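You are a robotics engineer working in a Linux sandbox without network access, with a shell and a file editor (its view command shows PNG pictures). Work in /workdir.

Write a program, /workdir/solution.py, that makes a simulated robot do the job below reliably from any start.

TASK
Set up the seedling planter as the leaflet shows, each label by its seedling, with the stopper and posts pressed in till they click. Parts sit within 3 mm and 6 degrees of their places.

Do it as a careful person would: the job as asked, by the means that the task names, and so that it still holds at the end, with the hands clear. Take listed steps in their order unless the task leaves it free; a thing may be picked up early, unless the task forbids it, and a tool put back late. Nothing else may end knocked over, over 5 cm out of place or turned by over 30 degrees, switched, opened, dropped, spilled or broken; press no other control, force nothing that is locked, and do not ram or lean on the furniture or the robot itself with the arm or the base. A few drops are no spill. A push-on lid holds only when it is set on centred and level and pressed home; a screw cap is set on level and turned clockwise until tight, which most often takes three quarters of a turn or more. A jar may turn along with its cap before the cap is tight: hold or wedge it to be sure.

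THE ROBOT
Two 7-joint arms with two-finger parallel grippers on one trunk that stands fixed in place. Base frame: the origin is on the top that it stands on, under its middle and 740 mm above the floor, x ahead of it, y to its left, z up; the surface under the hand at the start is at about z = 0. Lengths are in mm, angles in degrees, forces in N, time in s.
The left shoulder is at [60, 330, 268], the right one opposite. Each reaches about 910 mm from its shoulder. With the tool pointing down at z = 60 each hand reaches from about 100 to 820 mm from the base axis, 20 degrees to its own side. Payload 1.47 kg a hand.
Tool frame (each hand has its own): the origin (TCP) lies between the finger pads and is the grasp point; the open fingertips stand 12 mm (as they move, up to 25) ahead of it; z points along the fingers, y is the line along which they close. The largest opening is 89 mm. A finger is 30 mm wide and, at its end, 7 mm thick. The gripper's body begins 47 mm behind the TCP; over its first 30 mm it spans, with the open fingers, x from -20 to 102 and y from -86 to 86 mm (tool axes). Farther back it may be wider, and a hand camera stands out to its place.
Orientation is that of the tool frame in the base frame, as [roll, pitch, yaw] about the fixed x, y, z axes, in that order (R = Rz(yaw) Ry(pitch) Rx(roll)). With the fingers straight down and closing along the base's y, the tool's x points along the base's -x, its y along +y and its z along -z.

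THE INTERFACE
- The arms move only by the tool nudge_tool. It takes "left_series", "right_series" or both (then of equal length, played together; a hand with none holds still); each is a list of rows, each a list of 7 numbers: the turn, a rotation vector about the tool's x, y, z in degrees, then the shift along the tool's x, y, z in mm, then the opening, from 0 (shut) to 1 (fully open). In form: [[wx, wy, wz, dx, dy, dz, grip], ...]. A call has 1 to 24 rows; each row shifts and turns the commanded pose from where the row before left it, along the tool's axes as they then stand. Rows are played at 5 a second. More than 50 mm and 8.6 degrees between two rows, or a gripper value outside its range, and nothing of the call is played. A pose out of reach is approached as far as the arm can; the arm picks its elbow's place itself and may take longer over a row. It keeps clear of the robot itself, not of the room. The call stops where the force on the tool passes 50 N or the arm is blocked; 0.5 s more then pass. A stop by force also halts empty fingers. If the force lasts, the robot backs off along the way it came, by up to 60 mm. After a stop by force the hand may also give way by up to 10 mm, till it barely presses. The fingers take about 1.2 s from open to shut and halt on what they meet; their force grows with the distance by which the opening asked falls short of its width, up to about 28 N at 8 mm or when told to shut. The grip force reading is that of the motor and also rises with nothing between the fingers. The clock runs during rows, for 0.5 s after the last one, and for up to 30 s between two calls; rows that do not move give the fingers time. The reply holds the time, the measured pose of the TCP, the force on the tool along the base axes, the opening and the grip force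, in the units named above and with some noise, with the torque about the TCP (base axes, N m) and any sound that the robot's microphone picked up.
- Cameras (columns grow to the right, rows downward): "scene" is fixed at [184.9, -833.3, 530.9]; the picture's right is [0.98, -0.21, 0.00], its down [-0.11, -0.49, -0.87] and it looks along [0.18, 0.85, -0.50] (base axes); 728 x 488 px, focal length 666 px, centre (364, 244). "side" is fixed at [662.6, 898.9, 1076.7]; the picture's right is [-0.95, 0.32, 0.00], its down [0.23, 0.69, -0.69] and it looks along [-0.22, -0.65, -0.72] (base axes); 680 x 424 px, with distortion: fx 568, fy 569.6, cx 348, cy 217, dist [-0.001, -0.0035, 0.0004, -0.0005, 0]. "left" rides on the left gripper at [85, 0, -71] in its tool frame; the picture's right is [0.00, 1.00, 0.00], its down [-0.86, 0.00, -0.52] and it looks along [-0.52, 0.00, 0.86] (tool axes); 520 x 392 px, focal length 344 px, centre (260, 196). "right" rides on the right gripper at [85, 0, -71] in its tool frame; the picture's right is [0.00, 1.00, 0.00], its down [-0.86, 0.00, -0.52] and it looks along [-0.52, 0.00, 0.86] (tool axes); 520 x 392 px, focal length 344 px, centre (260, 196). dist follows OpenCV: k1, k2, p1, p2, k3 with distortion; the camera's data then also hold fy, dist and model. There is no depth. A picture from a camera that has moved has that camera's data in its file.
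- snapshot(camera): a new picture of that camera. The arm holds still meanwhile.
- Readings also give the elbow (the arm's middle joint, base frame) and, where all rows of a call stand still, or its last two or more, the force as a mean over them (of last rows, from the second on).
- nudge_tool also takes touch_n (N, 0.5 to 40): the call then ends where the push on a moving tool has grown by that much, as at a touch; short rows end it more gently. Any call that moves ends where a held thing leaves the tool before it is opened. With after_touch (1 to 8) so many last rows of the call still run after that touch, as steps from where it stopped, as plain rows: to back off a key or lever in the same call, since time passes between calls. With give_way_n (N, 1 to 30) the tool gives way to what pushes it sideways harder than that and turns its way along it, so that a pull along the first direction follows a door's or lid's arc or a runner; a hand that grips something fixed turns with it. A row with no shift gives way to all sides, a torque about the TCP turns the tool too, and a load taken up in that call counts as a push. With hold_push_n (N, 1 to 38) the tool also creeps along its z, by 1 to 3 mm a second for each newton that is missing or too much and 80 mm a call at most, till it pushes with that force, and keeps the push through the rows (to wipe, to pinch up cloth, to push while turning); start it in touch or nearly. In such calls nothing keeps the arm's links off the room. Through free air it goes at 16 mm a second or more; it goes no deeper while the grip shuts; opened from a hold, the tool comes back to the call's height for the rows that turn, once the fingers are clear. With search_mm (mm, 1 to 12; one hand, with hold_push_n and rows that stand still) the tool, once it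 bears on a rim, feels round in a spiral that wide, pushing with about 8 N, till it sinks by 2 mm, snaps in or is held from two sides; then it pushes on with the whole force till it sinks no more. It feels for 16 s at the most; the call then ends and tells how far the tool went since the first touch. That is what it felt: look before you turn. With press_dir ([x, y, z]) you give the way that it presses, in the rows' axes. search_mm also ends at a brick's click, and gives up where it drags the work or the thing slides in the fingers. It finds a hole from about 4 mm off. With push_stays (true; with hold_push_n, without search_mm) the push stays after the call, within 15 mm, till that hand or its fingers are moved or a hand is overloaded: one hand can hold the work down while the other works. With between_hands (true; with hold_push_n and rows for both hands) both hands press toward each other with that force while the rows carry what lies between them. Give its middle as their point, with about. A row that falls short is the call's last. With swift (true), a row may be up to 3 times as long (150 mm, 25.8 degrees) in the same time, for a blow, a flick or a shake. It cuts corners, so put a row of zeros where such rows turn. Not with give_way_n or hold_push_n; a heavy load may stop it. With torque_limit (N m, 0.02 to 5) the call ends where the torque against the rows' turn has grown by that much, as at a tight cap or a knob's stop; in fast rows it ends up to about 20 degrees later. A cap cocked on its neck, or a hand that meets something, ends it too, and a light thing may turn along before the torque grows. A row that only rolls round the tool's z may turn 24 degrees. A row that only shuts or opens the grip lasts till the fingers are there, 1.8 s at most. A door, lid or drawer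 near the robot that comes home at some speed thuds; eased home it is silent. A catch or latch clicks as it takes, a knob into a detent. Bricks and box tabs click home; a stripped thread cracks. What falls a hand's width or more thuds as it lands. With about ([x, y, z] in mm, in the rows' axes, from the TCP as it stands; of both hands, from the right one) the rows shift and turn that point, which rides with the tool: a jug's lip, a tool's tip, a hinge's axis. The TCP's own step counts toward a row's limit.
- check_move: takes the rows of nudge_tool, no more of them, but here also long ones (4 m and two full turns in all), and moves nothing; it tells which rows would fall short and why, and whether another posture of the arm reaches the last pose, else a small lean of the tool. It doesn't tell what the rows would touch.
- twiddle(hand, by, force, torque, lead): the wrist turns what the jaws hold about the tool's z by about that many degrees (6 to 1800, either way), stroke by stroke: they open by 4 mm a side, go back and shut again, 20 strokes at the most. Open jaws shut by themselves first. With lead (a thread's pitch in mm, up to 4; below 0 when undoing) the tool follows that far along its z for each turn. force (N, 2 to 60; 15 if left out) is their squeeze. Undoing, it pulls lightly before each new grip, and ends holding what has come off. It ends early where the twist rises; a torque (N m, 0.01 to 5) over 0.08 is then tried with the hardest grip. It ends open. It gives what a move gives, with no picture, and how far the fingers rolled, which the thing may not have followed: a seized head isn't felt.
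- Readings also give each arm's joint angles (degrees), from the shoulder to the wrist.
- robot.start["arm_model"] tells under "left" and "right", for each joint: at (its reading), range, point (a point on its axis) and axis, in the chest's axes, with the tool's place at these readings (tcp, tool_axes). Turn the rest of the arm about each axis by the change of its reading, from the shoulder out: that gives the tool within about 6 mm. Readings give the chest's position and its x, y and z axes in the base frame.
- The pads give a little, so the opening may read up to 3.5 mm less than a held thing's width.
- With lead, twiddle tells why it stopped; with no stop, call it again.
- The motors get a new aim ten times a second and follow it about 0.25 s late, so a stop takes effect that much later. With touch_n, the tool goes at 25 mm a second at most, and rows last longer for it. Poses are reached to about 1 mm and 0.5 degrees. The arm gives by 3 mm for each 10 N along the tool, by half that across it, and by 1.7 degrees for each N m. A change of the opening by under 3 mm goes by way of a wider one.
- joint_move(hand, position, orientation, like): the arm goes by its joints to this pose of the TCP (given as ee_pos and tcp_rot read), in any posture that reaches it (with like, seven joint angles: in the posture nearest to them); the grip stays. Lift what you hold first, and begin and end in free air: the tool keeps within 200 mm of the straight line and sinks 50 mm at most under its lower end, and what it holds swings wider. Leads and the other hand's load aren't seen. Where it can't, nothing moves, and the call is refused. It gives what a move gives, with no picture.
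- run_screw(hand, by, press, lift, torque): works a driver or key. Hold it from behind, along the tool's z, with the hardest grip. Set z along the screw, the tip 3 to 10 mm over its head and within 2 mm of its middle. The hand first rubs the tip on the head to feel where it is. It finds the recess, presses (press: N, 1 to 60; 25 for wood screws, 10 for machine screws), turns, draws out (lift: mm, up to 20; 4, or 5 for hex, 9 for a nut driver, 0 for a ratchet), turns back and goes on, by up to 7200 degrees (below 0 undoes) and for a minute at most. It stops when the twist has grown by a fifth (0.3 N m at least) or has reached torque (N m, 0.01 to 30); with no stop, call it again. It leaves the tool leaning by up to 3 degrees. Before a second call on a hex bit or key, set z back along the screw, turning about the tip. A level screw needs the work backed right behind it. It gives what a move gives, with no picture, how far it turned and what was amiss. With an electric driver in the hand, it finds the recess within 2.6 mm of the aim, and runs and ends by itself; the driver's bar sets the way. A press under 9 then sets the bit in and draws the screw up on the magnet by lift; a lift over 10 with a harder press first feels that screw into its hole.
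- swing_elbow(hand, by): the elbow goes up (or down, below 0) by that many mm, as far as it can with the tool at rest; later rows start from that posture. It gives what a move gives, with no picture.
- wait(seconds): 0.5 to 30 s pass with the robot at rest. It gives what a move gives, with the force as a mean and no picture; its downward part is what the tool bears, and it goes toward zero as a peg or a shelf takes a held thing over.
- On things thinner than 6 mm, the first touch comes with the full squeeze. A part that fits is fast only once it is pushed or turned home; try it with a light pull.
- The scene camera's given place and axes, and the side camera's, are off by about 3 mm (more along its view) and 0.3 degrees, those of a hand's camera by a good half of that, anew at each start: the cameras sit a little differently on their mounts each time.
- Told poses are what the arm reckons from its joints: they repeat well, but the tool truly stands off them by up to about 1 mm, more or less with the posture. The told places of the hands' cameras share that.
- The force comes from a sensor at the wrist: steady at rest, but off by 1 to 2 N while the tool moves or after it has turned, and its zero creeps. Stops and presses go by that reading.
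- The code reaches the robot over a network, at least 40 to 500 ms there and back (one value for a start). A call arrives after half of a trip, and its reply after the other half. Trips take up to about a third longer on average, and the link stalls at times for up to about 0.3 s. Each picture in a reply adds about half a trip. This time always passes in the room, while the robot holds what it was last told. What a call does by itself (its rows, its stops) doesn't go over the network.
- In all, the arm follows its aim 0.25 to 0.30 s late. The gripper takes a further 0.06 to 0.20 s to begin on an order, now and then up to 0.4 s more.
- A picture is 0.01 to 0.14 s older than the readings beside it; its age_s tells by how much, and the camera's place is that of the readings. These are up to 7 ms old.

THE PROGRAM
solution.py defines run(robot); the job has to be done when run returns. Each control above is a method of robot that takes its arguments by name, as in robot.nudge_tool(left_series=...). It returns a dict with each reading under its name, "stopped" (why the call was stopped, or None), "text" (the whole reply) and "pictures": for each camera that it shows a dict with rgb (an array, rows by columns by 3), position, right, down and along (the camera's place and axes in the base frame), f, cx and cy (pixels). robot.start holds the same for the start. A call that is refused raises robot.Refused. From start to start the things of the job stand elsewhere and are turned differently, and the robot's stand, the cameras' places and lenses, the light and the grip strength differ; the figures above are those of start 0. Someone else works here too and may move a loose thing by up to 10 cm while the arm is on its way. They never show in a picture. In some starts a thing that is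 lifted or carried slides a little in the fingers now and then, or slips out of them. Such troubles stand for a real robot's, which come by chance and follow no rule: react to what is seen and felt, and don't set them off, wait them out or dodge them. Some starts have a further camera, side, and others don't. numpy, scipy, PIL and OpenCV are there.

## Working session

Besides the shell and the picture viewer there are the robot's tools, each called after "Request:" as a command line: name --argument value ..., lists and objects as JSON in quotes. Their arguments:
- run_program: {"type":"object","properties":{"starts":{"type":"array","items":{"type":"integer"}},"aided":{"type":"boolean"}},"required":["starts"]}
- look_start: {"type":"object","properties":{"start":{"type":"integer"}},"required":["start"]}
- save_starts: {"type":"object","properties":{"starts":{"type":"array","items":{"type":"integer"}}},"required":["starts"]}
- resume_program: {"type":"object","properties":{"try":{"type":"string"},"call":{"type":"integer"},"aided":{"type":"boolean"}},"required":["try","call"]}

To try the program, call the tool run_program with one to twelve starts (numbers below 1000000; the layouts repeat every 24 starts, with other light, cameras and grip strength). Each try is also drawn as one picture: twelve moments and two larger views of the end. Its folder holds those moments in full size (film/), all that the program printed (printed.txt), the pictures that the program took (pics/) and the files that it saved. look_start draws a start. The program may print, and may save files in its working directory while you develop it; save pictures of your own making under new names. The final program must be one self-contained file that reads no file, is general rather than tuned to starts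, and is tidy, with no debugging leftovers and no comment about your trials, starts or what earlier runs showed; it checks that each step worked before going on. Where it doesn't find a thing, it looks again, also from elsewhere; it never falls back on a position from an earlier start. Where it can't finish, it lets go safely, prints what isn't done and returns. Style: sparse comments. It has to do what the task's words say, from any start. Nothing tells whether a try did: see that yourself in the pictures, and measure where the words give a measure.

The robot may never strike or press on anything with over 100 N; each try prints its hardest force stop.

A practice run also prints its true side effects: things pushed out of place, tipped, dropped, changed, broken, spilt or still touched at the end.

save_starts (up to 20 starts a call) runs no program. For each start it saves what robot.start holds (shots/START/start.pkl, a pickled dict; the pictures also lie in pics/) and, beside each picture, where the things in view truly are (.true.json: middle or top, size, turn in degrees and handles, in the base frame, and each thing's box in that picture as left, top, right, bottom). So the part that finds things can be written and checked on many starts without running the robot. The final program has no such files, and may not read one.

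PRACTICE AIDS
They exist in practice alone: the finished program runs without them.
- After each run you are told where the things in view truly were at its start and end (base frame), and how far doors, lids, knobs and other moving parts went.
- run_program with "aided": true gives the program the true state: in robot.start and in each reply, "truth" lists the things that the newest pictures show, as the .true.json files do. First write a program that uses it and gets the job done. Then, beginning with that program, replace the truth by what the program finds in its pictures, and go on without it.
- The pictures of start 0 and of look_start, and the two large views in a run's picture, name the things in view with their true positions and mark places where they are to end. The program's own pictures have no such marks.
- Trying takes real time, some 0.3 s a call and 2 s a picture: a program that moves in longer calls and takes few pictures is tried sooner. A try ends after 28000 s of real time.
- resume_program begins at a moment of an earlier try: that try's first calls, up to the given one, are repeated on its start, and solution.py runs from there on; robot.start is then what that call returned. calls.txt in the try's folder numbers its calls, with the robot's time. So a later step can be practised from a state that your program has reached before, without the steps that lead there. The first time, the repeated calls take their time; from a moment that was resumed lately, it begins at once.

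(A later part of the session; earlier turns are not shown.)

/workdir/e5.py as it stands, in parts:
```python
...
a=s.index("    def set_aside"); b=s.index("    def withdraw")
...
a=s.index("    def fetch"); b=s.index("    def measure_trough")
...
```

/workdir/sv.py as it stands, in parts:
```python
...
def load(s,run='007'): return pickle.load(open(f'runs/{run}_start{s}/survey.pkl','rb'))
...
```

Request:
run_program --starts '[202,203,204,205,206,207,208,209,210,211]'

```text
start 202: the program ran to its end; ended at 825 s after 575 calls; force stops 0; side effects: none; picture: runs/028_start202/film.png
truly, at the start (base frame, mm): planter trough middle [329.0, 104.0, 38.0], turned 91.0 degrees; planter deck middle [486.0, 59.0, 11.0], turned 94.0 degrees; net cup middle [114.0, 0.0, 26.0], turned 160.0 degrees; basil seedling middle [276.0, -237.0, 44.0], turned 88.0 degrees; basil label middle [438.0, -300.0, 26.0], turned -90.0 degrees; net cup middle [586.0, -145.0, 26.0], turned -40.0 degrees; radish seedling middle [274.0, -378.0, 44.0], turned -97.0 degrees; radish label middle [438.0, -140.0, 26.0], turned -90.0 degrees; net cup middle [206.0, -170.0, 26.0], turned 90.0 degrees; squash seedling middle [355.0, -183.0, 44.0], turned 39.0 degrees; squash label middle [438.0, -220.0, 26.0], turned -90.0 degrees; grow light bar middle [210.0, 70.0, 10.0], turned -87.0 degrees; filler stopper middle [300.0, 535.0, 12.0], turned -4.0 degrees; lamp post middle [202.0, 455.0, 95.0], turned -101.0 degrees; lamp post middle [265.0, 443.0, 95.0], turned -101.0 degrees; label holder middle [438.0, -220.0, 9.0], turned -90.0 degrees
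truly, at the end (base frame, mm): planter trough middle [329.0, 104.0, 38.0], turned 91.0 degrees; planter deck middle [329.0, 105.0, 69.0], turned 92.0 degrees; net cup middle [316.0, 157.0, 54.0], turned 163.0 degrees; basil seedling middle [319.0, 7.0, 76.0], turned 74.0 degrees; basil label middle [369.0, 9.0, 88.0], turned 92.0 degrees; net cup middle [317.0, 83.0, 54.0], turned -40.0 degrees; radish seedling middle [317.0, 83.0, 76.0], turned -35.0 degrees; radish label middle [367.0, 84.0, 88.0], turned 91.0 degrees; net cup middle [319.0, 7.0, 54.0], turned -28.0 degrees; squash seedling middle [315.0, 157.0, 76.0], turned 102.0 degrees; squash label middle [365.0, 159.0, 88.0], turned 92.0 degrees; grow light bar middle [329.0, 104.0, 233.0], turned -88.0 degrees; filler stopper middle [314.0, 218.0, 71.0], turned -122.0 degrees; lamp post middle [333.0, -53.0, 151.0], turned -164.0 degrees; lamp post middle [325.0, 261.0, 151.0], turned -88.0 degrees
The deck is in place.
The stopper is in place.
The net cup is in place.
The net cup is in place.
The net cup is in place.
The basil seedling is in place.
The radish seedling is in place.
The squash seedling is in place.
The basil label is in place.
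The radish label is in place.
The squash label is in place.
The post is in place.
The post is in place.
Setting the light bar: it does not go in.
The light bar is in place.
The planter is set up.

start 203: the program ran to its end; ended at 934 s after 544 calls; force stops 0; side effects: none; picture: runs/028_start203/film.png
truly, at the start (base frame, mm): planter trough middle [405.0, -2.0, 38.0], turned 94.0 degrees; planter deck middle [340.0, 244.0, 11.0], turned -1.0 degrees; net cup middle [616.0, -305.0, 26.0], turned 0.0 degrees; basil seedling middle [250.0, -282.0, 44.0], turned -78.0 degrees; basil label middle [410.0, -440.0, 26.0], turned -86.0 degrees; net cup middle [177.0, -381.0, 26.0], turned 32.0 degrees; radish seedling middle [156.0, -251.0, 44.0], turned -25.0 degrees; radish label middle [400.0, -280.0, 26.0], turned -86.0 degrees; net cup middle [210.0, -515.0, 26.0], turned -44.0 degrees; squash seedling middle [320.0, -245.0, 44.0], turned 123.0 degrees; squash label middle [405.0, -360.0, 26.0], turned -86.0 degrees; grow light bar middle [183.0, -33.0, 10.0], turned -104.0 degrees; filler stopper middle [177.0, 330.0, 12.0], turned -90.0 degrees; lamp post middle [380.0, 418.0, 95.0], turned -94.0 degrees; lamp post middle [445.0, 413.0, 95.0], turned -94.0 degrees; label holder middle [405.0, -360.0, 9.0], turned -86.0 degrees
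truly, at the end (base frame, mm): planter trough middle [406.0, -2.0, 38.0], turned 94.0 degrees; planter deck middle [406.0, -1.0, 69.0], turned 94.0 degrees; net cup middle [396.0, -24.0, 54.0], turned 65.0 degrees; basil seedling middle [402.0, -99.0, 76.0], turned -58.0 degrees; basil label middle [452.0, -95.0, 88.0], turned 95.0 degrees; net cup middle [390.0, 50.0, 54.0], turned 51.0 degrees; radish seedling middle [395.0, -24.0, 76.0], turned 9.0 degrees; radish label middle [446.0, -20.0, 88.0], turned 94.0 degrees; net cup middle [402.0, -99.0, 54.0], turned 35.0 degrees; squash seedling middle [389.0, 50.0, 76.0], turned 158.0 degrees; squash label middle [440.0, 54.0, 88.0], turned 94.0 degrees; grow light bar middle [405.0, -2.0, 233.0], turned -86.0 degrees; filler stopper middle [385.0, 111.0, 71.0], turned -176.0 degrees; lamp post middle [418.0, -158.0, 151.0], turned -175.0 degrees; lamp post middle [394.0, 155.0, 151.0], turned -115.0 degrees
The deck is in place.
The stopper is in place.
The net cup is in place.
The net cup is in place.
The net cup is in place.
The basil seedling is in place.
The radish seedling is in place.
The squash seedling is in place.
The basil label is in place.
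The radish label is in place.
The squash label is in place.
The post is in place.
The post is in place.
The light bar is in place.
The planter is set up.

start 204: the program ran to its end; ended at 819 s after 550 calls; force stops 0; side effects: none; picture: runs/028_start204/film.png
truly, at the start (base frame, mm): planter trough middle [340.0, 196.0, 38.0], turned -86.0 degrees; planter deck middle [461.0, 467.0, 11.0], turned -5.0 degrees; net cup middle [81.0, 69.0, 26.0], turned -6.0 degrees; basil seedling middle [357.0, -118.0, 44.0], turned 2.0 degrees; basil label middle [415.0, -190.0, 26.0], turned -100.0 degrees; net cup middle [80.0, -132.0, 26.0], turned 42.0 degrees; radish seedling middle [327.0, -276.0, 44.0], turned -169.0 degrees; radish label middle [444.0, -33.0, 26.0], turned -100.0 degrees; net cup middle [216.0, -113.0, 26.0], turned -132.0 degrees; squash seedling middle [303.0, -53.0, 44.0], turned -161.0 degrees; squash label middle [429.0, -112.0, 26.0], turned -100.0 degrees; grow light bar middle [198.0, 212.0, 10.0], turned -101.0 degrees; filler stopper middle [214.0, 610.0, 12.0], turned 52.0 degrees; lamp post middle [415.0, 626.0, 95.0], turned -108.0 degrees; lamp post middle [476.0, 606.0, 95.0], turned -108.0 degrees; label holder middle [429.0, -112.0, 9.0], turned -100.0 degrees
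truly, at the end (base frame, mm): planter trough middle [340.0, 196.0, 38.0], turned -86.0 degrees; planter deck middle [340.0, 196.0, 69.0], turned -86.0 degrees; net cup middle [355.0, 144.0, 54.0], turned -64.0 degrees; basil seedling middle [346.0, 294.0, 76.0], turned 49.0 degrees; basil label middle [296.0, 291.0, 88.0], turned -86.0 degrees; net cup middle [351.0, 219.0, 54.0], turned 76.0 degrees; radish seedling middle [351.0, 219.0, 76.0], turned -96.0 degrees; radish label middle [301.0, 216.0, 88.0], turned -86.0 degrees; net cup middle [346.0, 294.0, 54.0], turned 39.0 degrees; squash seedling middle [355.0, 143.0, 76.0], turned -142.0 degrees; squash label middle [305.0, 141.0, 88.0], turned -87.0 degrees; grow light bar middle [339.0, 196.0, 233.0], turned -86.0 degrees; filler stopper middle [359.0, 83.0, 71.0], turned -80.0 degrees; lamp post middle [329.0, 353.0, 151.0], turned -131.0 degrees; lamp post middle [350.0, 39.0, 151.0], turned -146.0 degrees
The deck is in place.
The stopper is in place.
The net cup is in place.
The net cup is in place.
The net cup is in place.
The basil seedling is in place.
The radish seedling is in place.
The squash seedling is in place.
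The basil label is in place.
The radish label is in place.
The squash label is in place.
The post is in place.
The post is in place.
The light bar is in place.
The planter is set up.

start 205: the program ran to its end; ended at 1065 s after 668 calls; force stops 0; side effects: none; picture: runs/028_start205/film.png
truly, at the start (base frame, mm): planter trough middle [410.0, 13.0, 38.0], turned 100.0 degrees; planter deck middle [428.0, 275.0, 11.0], turned -2.0 degrees; net cup middle [329.0, -311.0, 26.0], turned -20.0 degrees; basil seedling middle [169.0, -315.0, 44.0], turned -24.0 degrees; basil label middle [461.0, -387.0, 26.0], turned -95.0 degrees; net cup middle [169.0, -228.0, 26.0], turned 82.0 degrees; radish seedling middle [345.0, -412.0, 44.0], turned 162.0 degrees; radish label middle [476.0, -227.0, 26.0], turned -95.0 degrees; net cup middle [242.0, -378.0, 26.0], turned -105.0 degrees; squash seedling middle [254.0, -287.0, 44.0], turned 5.0 degrees; squash label middle [468.0, -307.0, 26.0], turned -95.0 degrees; grow light bar middle [145.0, 77.0, 10.0], turned -71.0 degrees; filler stopper middle [263.0, 456.0, 12.0], turned 82.0 degrees; lamp post middle [439.0, 422.0, 95.0], turned -98.0 degrees; lamp post middle [503.0, 413.0, 95.0], turned -98.0 degrees; label holder middle [468.0, -307.0, 9.0], turned -95.0 degrees
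truly, at the end (base frame, mm): planter trough middle [411.0, 13.0, 38.0], turned 100.0 degrees; planter deck middle [411.0, 13.0, 69.0], turned 100.0 degrees; net cup middle [403.0, -10.0, 54.0], turned 21.0 degrees; basil seedling middle [416.0, -84.0, 76.0], turned 62.0 degrees; basil label middle [466.0, -75.0, 88.0], turned 101.0 degrees; net cup middle [390.0, 64.0, 54.0], turned 21.0 degrees; radish seedling middle [403.0, -10.0, 76.0], turned -96.0 degrees; radish label middle [453.0, -1.0, 88.0], turned -80.0 degrees; net cup middle [417.0, -84.0, 54.0], turned -35.0 degrees; squash seedling middle [390.0, 64.0, 76.0], turned 30.0 degrees; squash label middle [439.0, 72.0, 88.0], turned 101.0 degrees; grow light bar middle [411.0, 13.0, 233.0], turned -80.0 degrees; filler stopper middle [379.0, 123.0, 71.0], turned 1.0 degrees; lamp post middle [439.0, -142.0, 151.0], turned -151.0 degrees; lamp post middle [382.0, 167.0, 151.0], turned -109.0 degrees
The deck is in place.
The stopper is in place.
The net cup is in place.
The net cup is in place.
The net cup is in place.
The basil seedling is in place.
The radish seedling is in place.
The squash seedling is in place.
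The basil label is in place.
Setting the radish label: the radish label slipped out.
Setting the radish label: the radish label was laid down for a better grip.
The radish label is in place.
The squash label is in place.
The post is in place.
The post is in place.
The light bar is in place.
The planter is set up.

start 206: the program ran to its end; ended at 974 s after 648 calls; force stops 0; side effects: none; picture: runs/028_start206/film.png
truly, at the start (base frame, mm): planter trough middle [344.0, -97.0, 38.0], turned -90.0 degrees; planter deck middle [395.0, 166.0, 11.0], turned 4.0 degrees; net cup middle [144.0, -114.0, 26.0], turned 138.0 degrees; basil seedling middle [338.0, -399.0, 44.0], turned -51.0 degrees; basil label middle [435.0, -539.0, 26.0], turned -96.0 degrees; net cup middle [460.0, -231.0, 26.0], turned -143.0 degrees; radish seedling middle [297.0, -504.0, 44.0], turned -22.0 degrees; radish label middle [452.0, -380.0, 26.0], turned -96.0 degrees; net cup middle [174.0, -427.0, 26.0], turned 44.0 degrees; squash seedling middle [331.0, -311.0, 44.0], turned 103.0 degrees; squash label middle [443.0, -460.0, 26.0], turned -96.0 degrees; grow light bar middle [243.0, -149.0, 10.0], turned -90.0 degrees; filler stopper middle [386.0, 377.0, 12.0], turned 155.0 degrees; lamp post middle [387.0, 295.0, 95.0], turned -103.0 degrees; lamp post middle [450.0, 281.0, 95.0], turned -103.0 degrees; label holder middle [443.0, -460.0, 9.0], turned -96.0 degrees
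truly, at the end (base frame, mm): planter trough middle [341.0, -97.0, 38.0], turned -89.0 degrees; planter deck middle [341.0, -97.0, 69.0], turned -89.0 degrees; net cup middle [353.0, -75.0, 54.0], turned -174.0 degrees; basil seedling middle [352.0, 0.0, 76.0], turned 85.0 degrees; basil label middle [301.0, -1.0, 88.0], turned -89.0 degrees; net cup middle [354.0, -150.0, 54.0], turned -142.0 degrees; radish seedling middle [353.0, -75.0, 76.0], turned 113.0 degrees; radish label middle [303.0, -76.0, 88.0], turned -89.0 degrees; net cup middle [352.0, 0.0, 54.0], turned 105.0 degrees; squash seedling middle [354.0, -150.0, 76.0], turned 104.0 degrees; squash label middle [304.0, -150.0, 88.0], turned -89.0 degrees; grow light bar middle [341.0, -97.0, 233.0], turned 91.0 degrees; filler stopper middle [355.0, -211.0, 71.0], turned 26.0 degrees; lamp post middle [338.0, 60.0, 151.0], turned -164.0 degrees; lamp post middle [344.0, -254.0, 151.0], turned -104.0 degrees
The deck is in place.
The stopper is in place.
The net cup is in place.
The net cup is in place.
The net cup is in place.
The basil seedling is in place.
The radish seedling is in place.
The squash seedling is in place.
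The basil label is in place.
The radish label is in place.
The squash label is in place.
The post is in place.
The post is in place.
Setting the light bar: the light bar was laid down for a better grip.
The light bar is in place.
The planter is set up.

start 207: the program ran to its end; ended at 851 s after 617 calls; force stops 0; side effects: none; picture: runs/028_start207/film.png
truly, at the start (base frame, mm): planter trough middle [378.0, 190.0, 38.0], turned -78.0 degrees; planter deck middle [276.0, 487.0, 11.0], turned 180.0 degrees; net cup middle [339.0, -209.0, 26.0], turned 92.0 degrees; basil seedling middle [343.0, -123.0, 44.0], turned 100.0 degrees; basil label middle [505.0, -210.0, 26.0], turned -72.0 degrees; net cup middle [104.0, 51.0, 26.0], turned 31.0 degrees; radish seedling middle [275.0, -95.0, 44.0], turned 65.0 degrees; radish label middle [454.0, -58.0, 26.0], turned -72.0 degrees; net cup middle [73.0, -179.0, 26.0], turned 163.0 degrees; squash seedling middle [356.0, -65.0, 44.0], turned -91.0 degrees; squash label middle [479.0, -134.0, 26.0], turned -72.0 degrees; grow light bar middle [229.0, 209.0, 10.0], turned -90.0 degrees; filler stopper middle [298.0, 659.0, 12.0], turned 41.0 degrees; lamp post middle [325.0, 589.0, 95.0], turned -87.0 degrees; lamp post middle [390.0, 592.0, 95.0], turned -87.0 degrees; post holder middle [325.0, 589.0, 10.0], turned -87.0 degrees
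truly, at the end (base frame, mm): planter trough middle [378.0, 190.0, 38.0], turned -78.0 degrees; planter deck middle [378.0, 188.0, 69.0], turned -78.0 degrees; net cup middle [385.0, 212.0, 54.0], turned -166.0 degrees; basil seedling middle [368.0, 286.0, 76.0], turned -173.0 degrees; basil label middle [320.0, 275.0, 88.0], turned -77.0 degrees; net cup middle [369.0, 286.0, 54.0], turned 42.0 degrees; radish seedling middle [386.0, 212.0, 76.0], turned 2.0 degrees; radish label middle [336.0, 202.0, 88.0], turned -78.0 degrees; net cup middle [401.0, 140.0, 54.0], turned -80.0 degrees; squash seedling middle [401.0, 140.0, 76.0], turned -79.0 degrees; squash label middle [352.0, 128.0, 88.0], turned -78.0 degrees; grow light bar middle [378.0, 189.0, 233.0], turned -77.0 degrees; filler stopper middle [414.0, 79.0, 71.0], turned -112.0 degrees; lamp post middle [345.0, 343.0, 151.0], turned -93.0 degrees; lamp post middle [412.0, 36.0, 151.0], turned -138.0 degrees
Setting the deck: it does not go in.
The deck is in place.
The stopper is in place.
The net cup is in place.
The net cup is in place.
The net cup is in place.
The basil seedling is in place.
The radish seedling is in place.
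The squash seedling is in place.
The basil label is in place.
The radish label is in place.
The squash label is in place.
The post is in place.
The post is in place.
The light bar is in place.
The planter is set up.

start 208: the program ran to its end; ended at 982 s after 551 calls; force stops 0; side effects: none; picture: runs/028_start208/film.png
truly, at the start (base frame, mm): planter trough middle [332.0, 203.0, 38.0], turned -92.0 degrees; planter deck middle [493.0, 280.0, 11.0], turned -92.0 degrees; net cup middle [258.0, -85.0, 26.0], turned -56.0 degrees; basil seedling middle [343.0, -149.0, 44.0], turned -170.0 degrees; basil label middle [508.0, -102.0, 26.0], turned -104.0 degrees; net cup middle [165.0, -75.0, 26.0], turned -162.0 degrees; radish seedling middle [419.0, -218.0, 44.0], turned 110.0 degrees; radish label middle [547.0, 54.0, 26.0], turned -104.0 degrees; net cup middle [86.0, 105.0, 26.0], turned 108.0 degrees; squash seedling middle [443.0, -81.0, 44.0], turned -69.0 degrees; squash label middle [528.0, -24.0, 26.0], turned -104.0 degrees; grow light bar middle [217.0, 232.0, 10.0], turned 93.0 degrees; filler stopper middle [288.0, 639.0, 12.0], turned -179.0 degrees; lamp post middle [301.0, 465.0, 95.0], turned -99.0 degrees; lamp post middle [365.0, 454.0, 95.0], turned -99.0 degrees; label holder middle [528.0, -24.0, 9.0], turned -104.0 degrees
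truly, at the end (base frame, mm): planter trough middle [331.0, 203.0, 38.0], turned -92.0 degrees; planter deck middle [331.0, 203.0, 69.0], turned -92.0 degrees; net cup middle [341.0, 150.0, 54.0], turned 16.0 degrees; basil seedling middle [345.0, 299.0, 76.0], turned -142.0 degrees; basil label middle [296.0, 302.0, 88.0], turned -92.0 degrees; net cup middle [346.0, 299.0, 54.0], turned -151.0 degrees; radish seedling middle [344.0, 225.0, 76.0], turned 168.0 degrees; radish label middle [293.0, 227.0, 88.0], turned -92.0 degrees; net cup middle [344.0, 225.0, 54.0], turned 61.0 degrees; squash seedling middle [341.0, 149.0, 76.0], turned 19.0 degrees; squash label middle [291.0, 152.0, 88.0], turned -92.0 degrees; grow light bar middle [331.0, 203.0, 233.0], turned 88.0 degrees; filler stopper middle [339.0, 89.0, 71.0], turned 30.0 degrees; lamp post middle [336.0, 360.0, 151.0], turned -62.0 degrees; lamp post middle [326.0, 46.0, 151.0], turned -122.0 degrees
The deck is in place.
The stopper is in place.
The net cup is in place.
The net cup is in place.
The net cup is in place.
The basil seedling is in place.
The radish seedling is in place.
The squash seedling is in place.
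The basil label is in place.
The radish label is in place.
The squash label is in place.
The post is in place.
The post is in place.
The light bar is in place.
The planter is set up.

start 209: the program ran to its end; ended at 1071 s after 577 calls; force stops 0; side effects: none; picture: runs/028_start209/film.png
truly, at the start (base frame, mm): planter trough middle [380.0, 184.0, 38.0], turned -87.0 degrees; planter deck middle [448.0, 485.0, 11.0], turned -6.0 degrees; net cup middle [58.0, 98.0, 26.0], turned 121.0 degrees; basil seedling middle [365.0, -109.0, 44.0], turned -101.0 degrees; basil label middle [424.0, -200.0, 26.0], turned -94.0 degrees; net cup middle [530.0, -197.0, 26.0], turned 68.0 degrees; radish seedling middle [247.0, -216.0, 44.0], turned -160.0 degrees; radish label middle [435.0, -40.0, 26.0], turned -94.0 degrees; net cup middle [136.0, -90.0, 26.0], turned -137.0 degrees; squash seedling middle [278.0, -82.0, 44.0], turned -81.0 degrees; squash label middle [430.0, -120.0, 26.0], turned -94.0 degrees; grow light bar middle [262.0, 173.0, 10.0], turned -88.0 degrees; filler stopper middle [216.0, 559.0, 12.0], turned -63.0 degrees; lamp post middle [401.0, 624.0, 95.0], turned -82.0 degrees; lamp post middle [466.0, 633.0, 95.0], turned -82.0 degrees; leaflet middle [642.0, 90.0, 133.0], turned -83.0 degrees
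truly, at the end (base frame, mm): planter trough middle [380.0, 183.0, 38.0], turned -87.0 degrees; planter deck middle [380.0, 181.0, 69.0], turned -87.0 degrees; net cup middle [395.0, 129.0, 54.0], turned 79.0 degrees; basil seedling middle [387.0, 278.0, 76.0], turned -99.0 degrees; basil label middle [337.0, 276.0, 88.0], turned -87.0 degrees; net cup middle [391.0, 203.0, 54.0], turned 76.0 degrees; radish seedling middle [391.0, 203.0, 76.0], turned -98.0 degrees; radish label middle [341.0, 201.0, 88.0], turned -87.0 degrees; net cup middle [387.0, 278.0, 54.0], turned -74.0 degrees; squash seedling middle [395.0, 129.0, 76.0], turned -62.0 degrees; squash label middle [344.0, 127.0, 88.0], turned -87.0 degrees; grow light bar middle [380.0, 183.0, 233.0], turned 93.0 degrees; filler stopper middle [397.0, 68.0, 71.0], turned 176.0 degrees; lamp post middle [371.0, 339.0, 151.0], turned -102.0 degrees; lamp post middle [388.0, 26.0, 151.0], turned -132.0 degrees
The deck is in place.
The stopper is in place.
The net cup is in place.
The net cup is in place.
The net cup is in place.
The basil seedling is in place.
The radish seedling is in place.
The squash seedling is in place.
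The basil label is in place.
The radish label is in place.
The squash label is in place.
The post is in place.
The post is in place.
The light bar is in place.
The planter is set up.

start 210: the program ran to its end; ended at 795 s after 561 calls; force stops 0; side effects: none; picture: runs/028_start210/film.png
truly, at the start (base frame, mm): planter trough middle [405.0, -16.0, 38.0], turned -89.0 degrees; planter deck middle [320.0, 247.0, 11.0], turned 3.0 degrees; net cup middle [565.0, -378.0, 26.0], turned -69.0 degrees; basil seedling middle [255.0, -390.0, 44.0], turned -128.0 degrees; basil label middle [418.0, -434.0, 26.0], turned -88.0 degrees; net cup middle [263.0, -254.0, 26.0], turned 63.0 degrees; radish seedling middle [235.0, -484.0, 44.0], turned 116.0 degrees; radish label middle [412.0, -275.0, 26.0], turned -88.0 degrees; net cup middle [517.0, -208.0, 26.0], turned 66.0 degrees; squash seedling middle [353.0, -315.0, 44.0], turned -19.0 degrees; squash label middle [415.0, -355.0, 26.0], turned -88.0 degrees; grow light bar middle [234.0, -18.0, 10.0], turned 115.0 degrees; filler stopper middle [202.0, 398.0, 12.0], turned -2.0 degrees; lamp post middle [362.0, 401.0, 95.0], turned -90.0 degrees; lamp post middle [427.0, 400.0, 95.0], turned -90.0 degrees; leaflet middle [695.0, 11.0, 133.0], turned -85.0 degrees
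truly, at the end (base frame, mm): planter trough middle [405.0, -16.0, 38.0], turned -90.0 degrees; planter deck middle [405.0, -15.0, 69.0], turned -90.0 degrees; net cup middle [417.0, 7.0, 54.0], turned -54.0 degrees; basil seedling middle [416.0, 82.0, 76.0], turned -158.0 degrees; basil label middle [366.0, 82.0, 88.0], turned -90.0 degrees; net cup middle [416.0, 82.0, 54.0], turned 63.0 degrees; radish seedling middle [417.0, 7.0, 76.0], turned -138.0 degrees; radish label middle [366.0, 6.0, 88.0], turned -90.0 degrees; net cup middle [417.0, -68.0, 54.0], turned 88.0 degrees; squash seedling middle [416.0, -67.0, 76.0], turned 74.0 degrees; squash label middle [367.0, -69.0, 88.0], turned -89.0 degrees; grow light bar middle [405.0, -16.0, 233.0], turned 91.0 degrees; filler stopper middle [417.0, -129.0, 71.0], turned 58.0 degrees; lamp post middle [404.0, 141.0, 151.0], turned -135.0 degrees; lamp post middle [407.0, -173.0, 151.0], turned -149.0 degrees
The deck is in place.
The stopper is in place.
The net cup is in place.
The net cup is in place.
The net cup is in place.
The basil seedling is in place.
The radish seedling is in place.
The squash seedling is in place.
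The basil label is in place.
The radish label is in place.
The squash label is in place.
The post is in place.
The post is in place.
The light bar is in place.
The planter is set up.

start 211: the program ran to its end; ended at 823 s after 536 calls; force stops 0; side effects: none; picture: runs/028_start211/film.png
truly, at the start (base frame, mm): planter trough middle [311.0, -156.0, 38.0], turned -84.0 degrees; planter deck middle [258.0, 135.0, 11.0], turned 179.0 degrees; net cup middle [102.0, -453.0, 26.0], turned 48.0 degrees; basil seedling middle [200.0, -462.0, 44.0], turned 10.0 degrees; basil label middle [445.0, -536.0, 26.0], turned -92.0 degrees; net cup middle [97.0, -592.0, 26.0], turned 32.0 degrees; radish seedling middle [254.0, -563.0, 44.0], turned -159.0 degrees; radish label middle [449.0, -376.0, 26.0], turned -92.0 degrees; net cup middle [357.0, -557.0, 26.0], turned -60.0 degrees; squash seedling middle [323.0, -375.0, 44.0], turned -108.0 degrees; squash label middle [447.0, -456.0, 26.0], turned -92.0 degrees; grow light bar middle [165.0, -155.0, 10.0], turned -83.0 degrees; filler stopper middle [256.0, 318.0, 12.0], turned -54.0 degrees; lamp post middle [267.0, 234.0, 95.0], turned -90.0 degrees; lamp post middle [332.0, 233.0, 95.0], turned -90.0 degrees; leaflet middle [593.0, -90.0, 133.0], turned -100.0 degrees
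truly, at the end (base frame, mm): planter trough middle [311.0, -156.0, 38.0], turned -84.0 degrees; planter deck middle [311.0, -155.0, 69.0], turned -84.0 degrees; net cup middle [328.0, -206.0, 54.0], turned 113.0 degrees; basil seedling middle [314.0, -57.0, 76.0], turned 76.0 degrees; basil label middle [263.0, -62.0, 88.0], turned -84.0 degrees; net cup middle [321.0, -132.0, 54.0], turned 142.0 degrees; radish seedling middle [321.0, -132.0, 76.0], turned -34.0 degrees; radish label middle [271.0, -137.0, 88.0], turned -84.0 degrees; net cup middle [313.0, -57.0, 54.0], turned -54.0 degrees; squash seedling middle [328.0, -206.0, 76.0], turned 64.0 degrees; squash label middle [278.0, -211.0, 88.0], turned -84.0 degrees; grow light bar middle [311.0, -155.0, 233.0], turned 96.0 degrees; filler stopper middle [334.0, -267.0, 71.0], turned 177.0 degrees; lamp post middle [295.0, 0.0, 151.0], turned -114.0 degrees; lamp post middle [327.0, -312.0, 151.0], turned -69.0 degrees
The deck is in place.
The stopper is in place.
The net cup is in place.
The net cup is in place.
The net cup is in place.
The basil seedling is in place.
The radish seedling is in place.
The squash seedling is in place.
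The basil label is in place.
The radish label is in place.
The squash label is in place.
The post is in place.
The post is in place.
The light bar is in place.
The planter is set up.
```

```bash
cd /workdir && ls runs/028_start205 | head; ls runs/028_start205/film | tail -4; ls runs/028_start205/pics | tail -6; tail -3 runs/028_start205/calls.txt | cut -c1-200
cat > t_final.py <<'E'
import numpy as np
# trough, deck, basil s, basil l, radish s, radish l, squash s, squash l, bar, stopper, post, post, cup, cup, cup
R={202:"329 104 38 91;329 105 69 92;319 7 76;369 9 88 92;317 83 76;367 84 88 91;315 157 76;365 159 88 92;329 104 233 -88;314 218 71;333 -53 151;325 261 151;316 157 54;317 83 54;319 7 54",
203:"406 -2 38 94;406 -1 69 94;402 -99 76;452 -95 88 95;395 -24 76;446 -20 88 94;389 50 76;440 54 88 94;405 -2 233 -86;385 111 71;418 -158 151;394 155 151;396 -24 54;390 50 54;402 -99 54",
204:"340 196 38 -86;340 196 69 -86;346 294 76;296 291 88 -86;351 219 76;301 216 88 -86;355 143 76;305 141 88 -87;339 196 233 -86;359 83 71;329 353 151;350 39 151;355 144 54;351 219 54;346 294 54",
205:"411 13 38 100;411 13 69 100;416 -84 76;466 -75 88 101;403 -10 76;453 -1 88 -80;390 64 76;439 72 88 101;411 13 233 -80;379 123 71;439 -142 151;382 167 151;403 -10 54;390 64 54;417 -84 54",
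206:"341 -97 38 -89;341 -97 69 -89;352 0 76;301 -1 88 -89;353 -75 76;303 -76 88 -89;354 -150 76;304 -150 88 -89;341 -97 233 91;355 -211 71;338 60 151;344 -254 151;353 -75 54;354 -150 54;352 0 54",
207:"378 190 38 -78;378 188 69 -78;368 286 76;320 275 88 -77;386 212 76;336 202 88 -78;401 140 76;352 128 88 -78;378 189 233 -77;414 79 71;345 343 151;412 36 151;385 212 54;369 286 54;401 140 54",
208:"331 203 38 -92;331 203 69 -92;345 299 76;296 302 88 -92;344 225 76;293 227 88 -92;341 149 76;291 152 88 -92;331 203 233 88;339 89 71;336 360 151;326 46 151;341 150 54;346 299 54;344 225 54",
209:"380 183 38 -87;380 181 69 -87;387 278 76;337 276 88 -87;391 203 76;341 201 88 -87;395 129 76;344 127 88 -87;380 183 233 93;397 68 71;371 339 151;388 26 151;395 129 54;391 203 54;387 278 54",
210:"405 -16 38 -90;405 -15 69 -90;416 82 76;366 82 88 -90;417 7 76;366 6 88 -90;416 -67 76;367 -69 88 -89;405 -16 233 91;417 -129 71;404 141 151;407 -173 151;417 7 54;416 82 54;417 -68 54",
211:"311 -156 38 -84;311 -155 69 -84;314 -57 76;263 -62 88 -84;321 -132 76;271 -137 88 -84;328 -206 76;278 -211 88 -84;311 -155 233 96;334 -267 71;295 0 151;327 -312 151;328 -206 54;321 -132 54;313 -57 54"}
B=[-97,-22,53]; cups=[(x,12,54) for x in B]; posts=[(157,0,151),(-157,0,151)]
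W=[[(0,0,69)],*[[p] for x in B for p in ((x,12,75.5),(x,-38,87.5))],[(0,0,233)],[(114,12,70.5)],posts,posts,cups,cups,cups]
for s,t in R.items():
    P=[list(map(float,p.split())) for p in t.split(';')]; a=np.radians(P[0][3]); M=np.array([[np.cos(a),np.sin(a),0],[-np.sin(a),np.cos(a),0],[0,0,1]])
    d=[min(np.linalg.norm(M@(np.array(p[:3])-[*P[0][:2],0])-w) for w in ws) for p,ws in zip(P[1:],W)]
    y=[abs((p[3]-P[0][3]+90)%180-90) for p in P[1:] if len(p)>3]
    print(s,'worst mm',round(max(d),1),'worst deg',max(y))
E
python3 t_final.py; cmp solution.py solution_clean_v2.txt && echo same
```

```text
calls.txt
film
film.png
pics
printed.txt
solution.py
08_692s.png
09_816s.png
10_957s.png
11_1065s.png
712_left.json
712_left.png
715_left.json
715_left.png
718_left.json
718_left.png
666 1060.9 s joint_move
667 1062.8 s joint_move
668 1064.8 s joint_move
202 worst mm 1.8 worst deg 1.0
203 worst mm 1.8 worst deg 1.0
204 worst mm 1.3 worst deg 1.0
205 worst mm 1.8 worst deg 1.0
206 worst mm 0.9 worst deg 0.0
207 worst mm 2.3 worst deg 1.0
208 worst mm 1.6 worst deg 0.0
209 worst mm 2.7 worst deg 0.0
210 worst mm 2.3 worst deg 1.0
211 worst mm 1.9 worst deg 0.0
same
```

View /workdir/runs/028_start205/film.png

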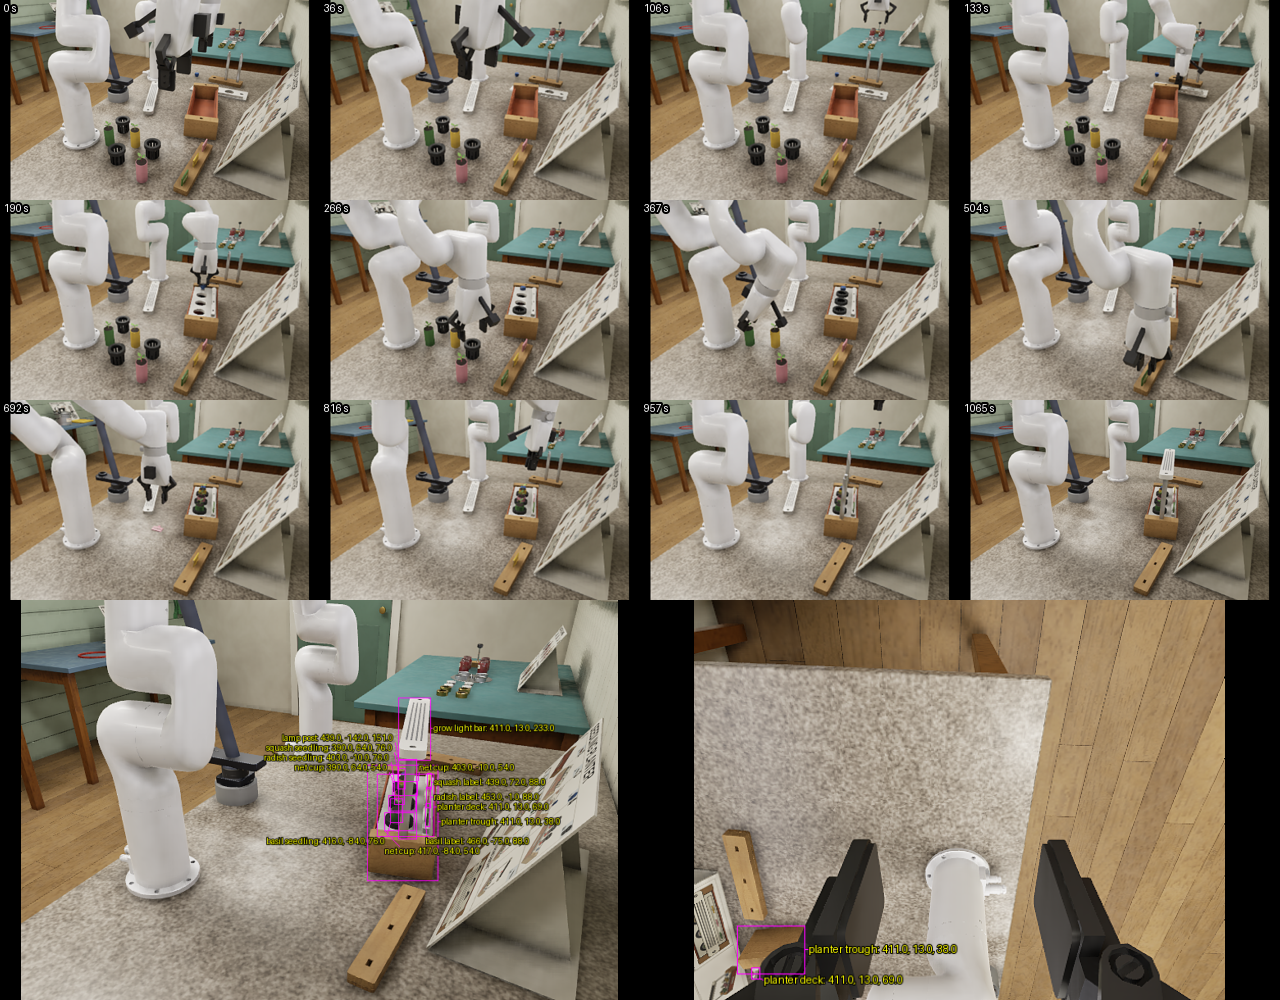

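```bash
cd /workdir && cat > t_lab205.py <<'E'
import json,glob,cv2,numpy as np
P=np.array([453,-1,95.]); n=np.array([np.cos(np.radians(10)),np.sin(np.radians(10)),0]); out=[]
for f in sorted(glob.glob('runs/028_start205/pics/*.json')):
    k=int(f.split('/')[-1].split('_')[0])
    if k<560 or 'true' in f: continue
    c=json.load(open(f)); d=P-c['position']; z=d@c['along']
    u,v=c['cx']+c['f']*(d@c['right'])/z,c['cy']+c['f']*(d@c['down'])/z
    if z>0 and 40<u<480 and 40<v<352: out.append((abs(d@n)/np.linalg.norm(d)/z,k,float(np.sign(d@n)),int(u),int(v),f))
out.sort(reverse=True); T=[]
for s,k,side,u,v,f in out[:8]:
    im=cv2.resize(cv2.imread(f[:-4]+'png')[v-40:v+40,u-40:u+40],(280,280),interpolation=cv2.INTER_CUBIC); cv2.putText(im,f'{k} side {side:+.0f}',(4,16),0,.55,(0,0,255),2); T.append(im)
T+=[0*T[0]]*(8-len(T)); cv2.imwrite('v/a.png',np.vstack([np.hstack(T[:4]),np.hstack(T[4:])]))
E
./py t_lab205.py
```

```text
(no output)
```

View /workdir/v/a.png

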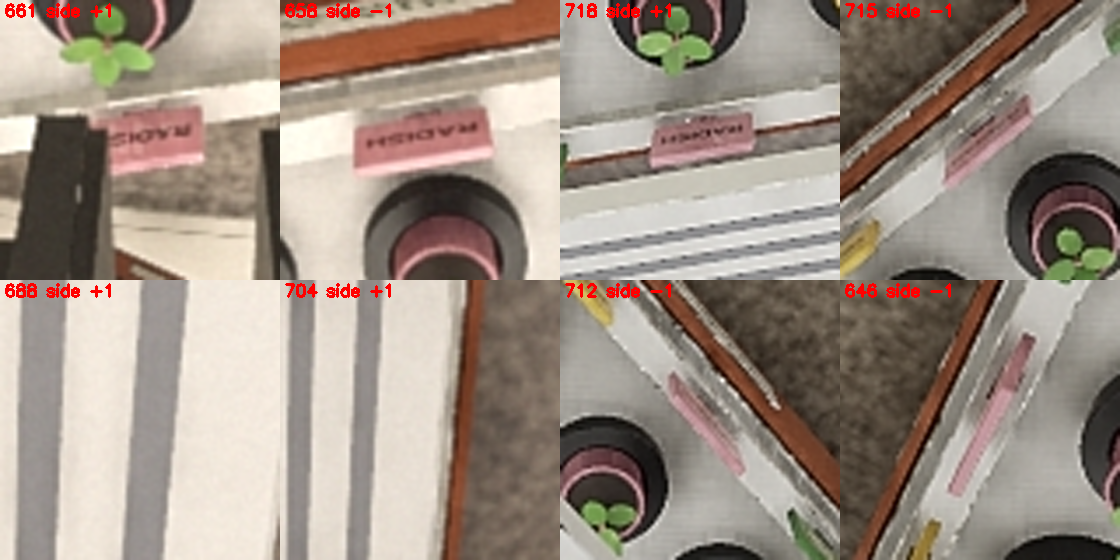

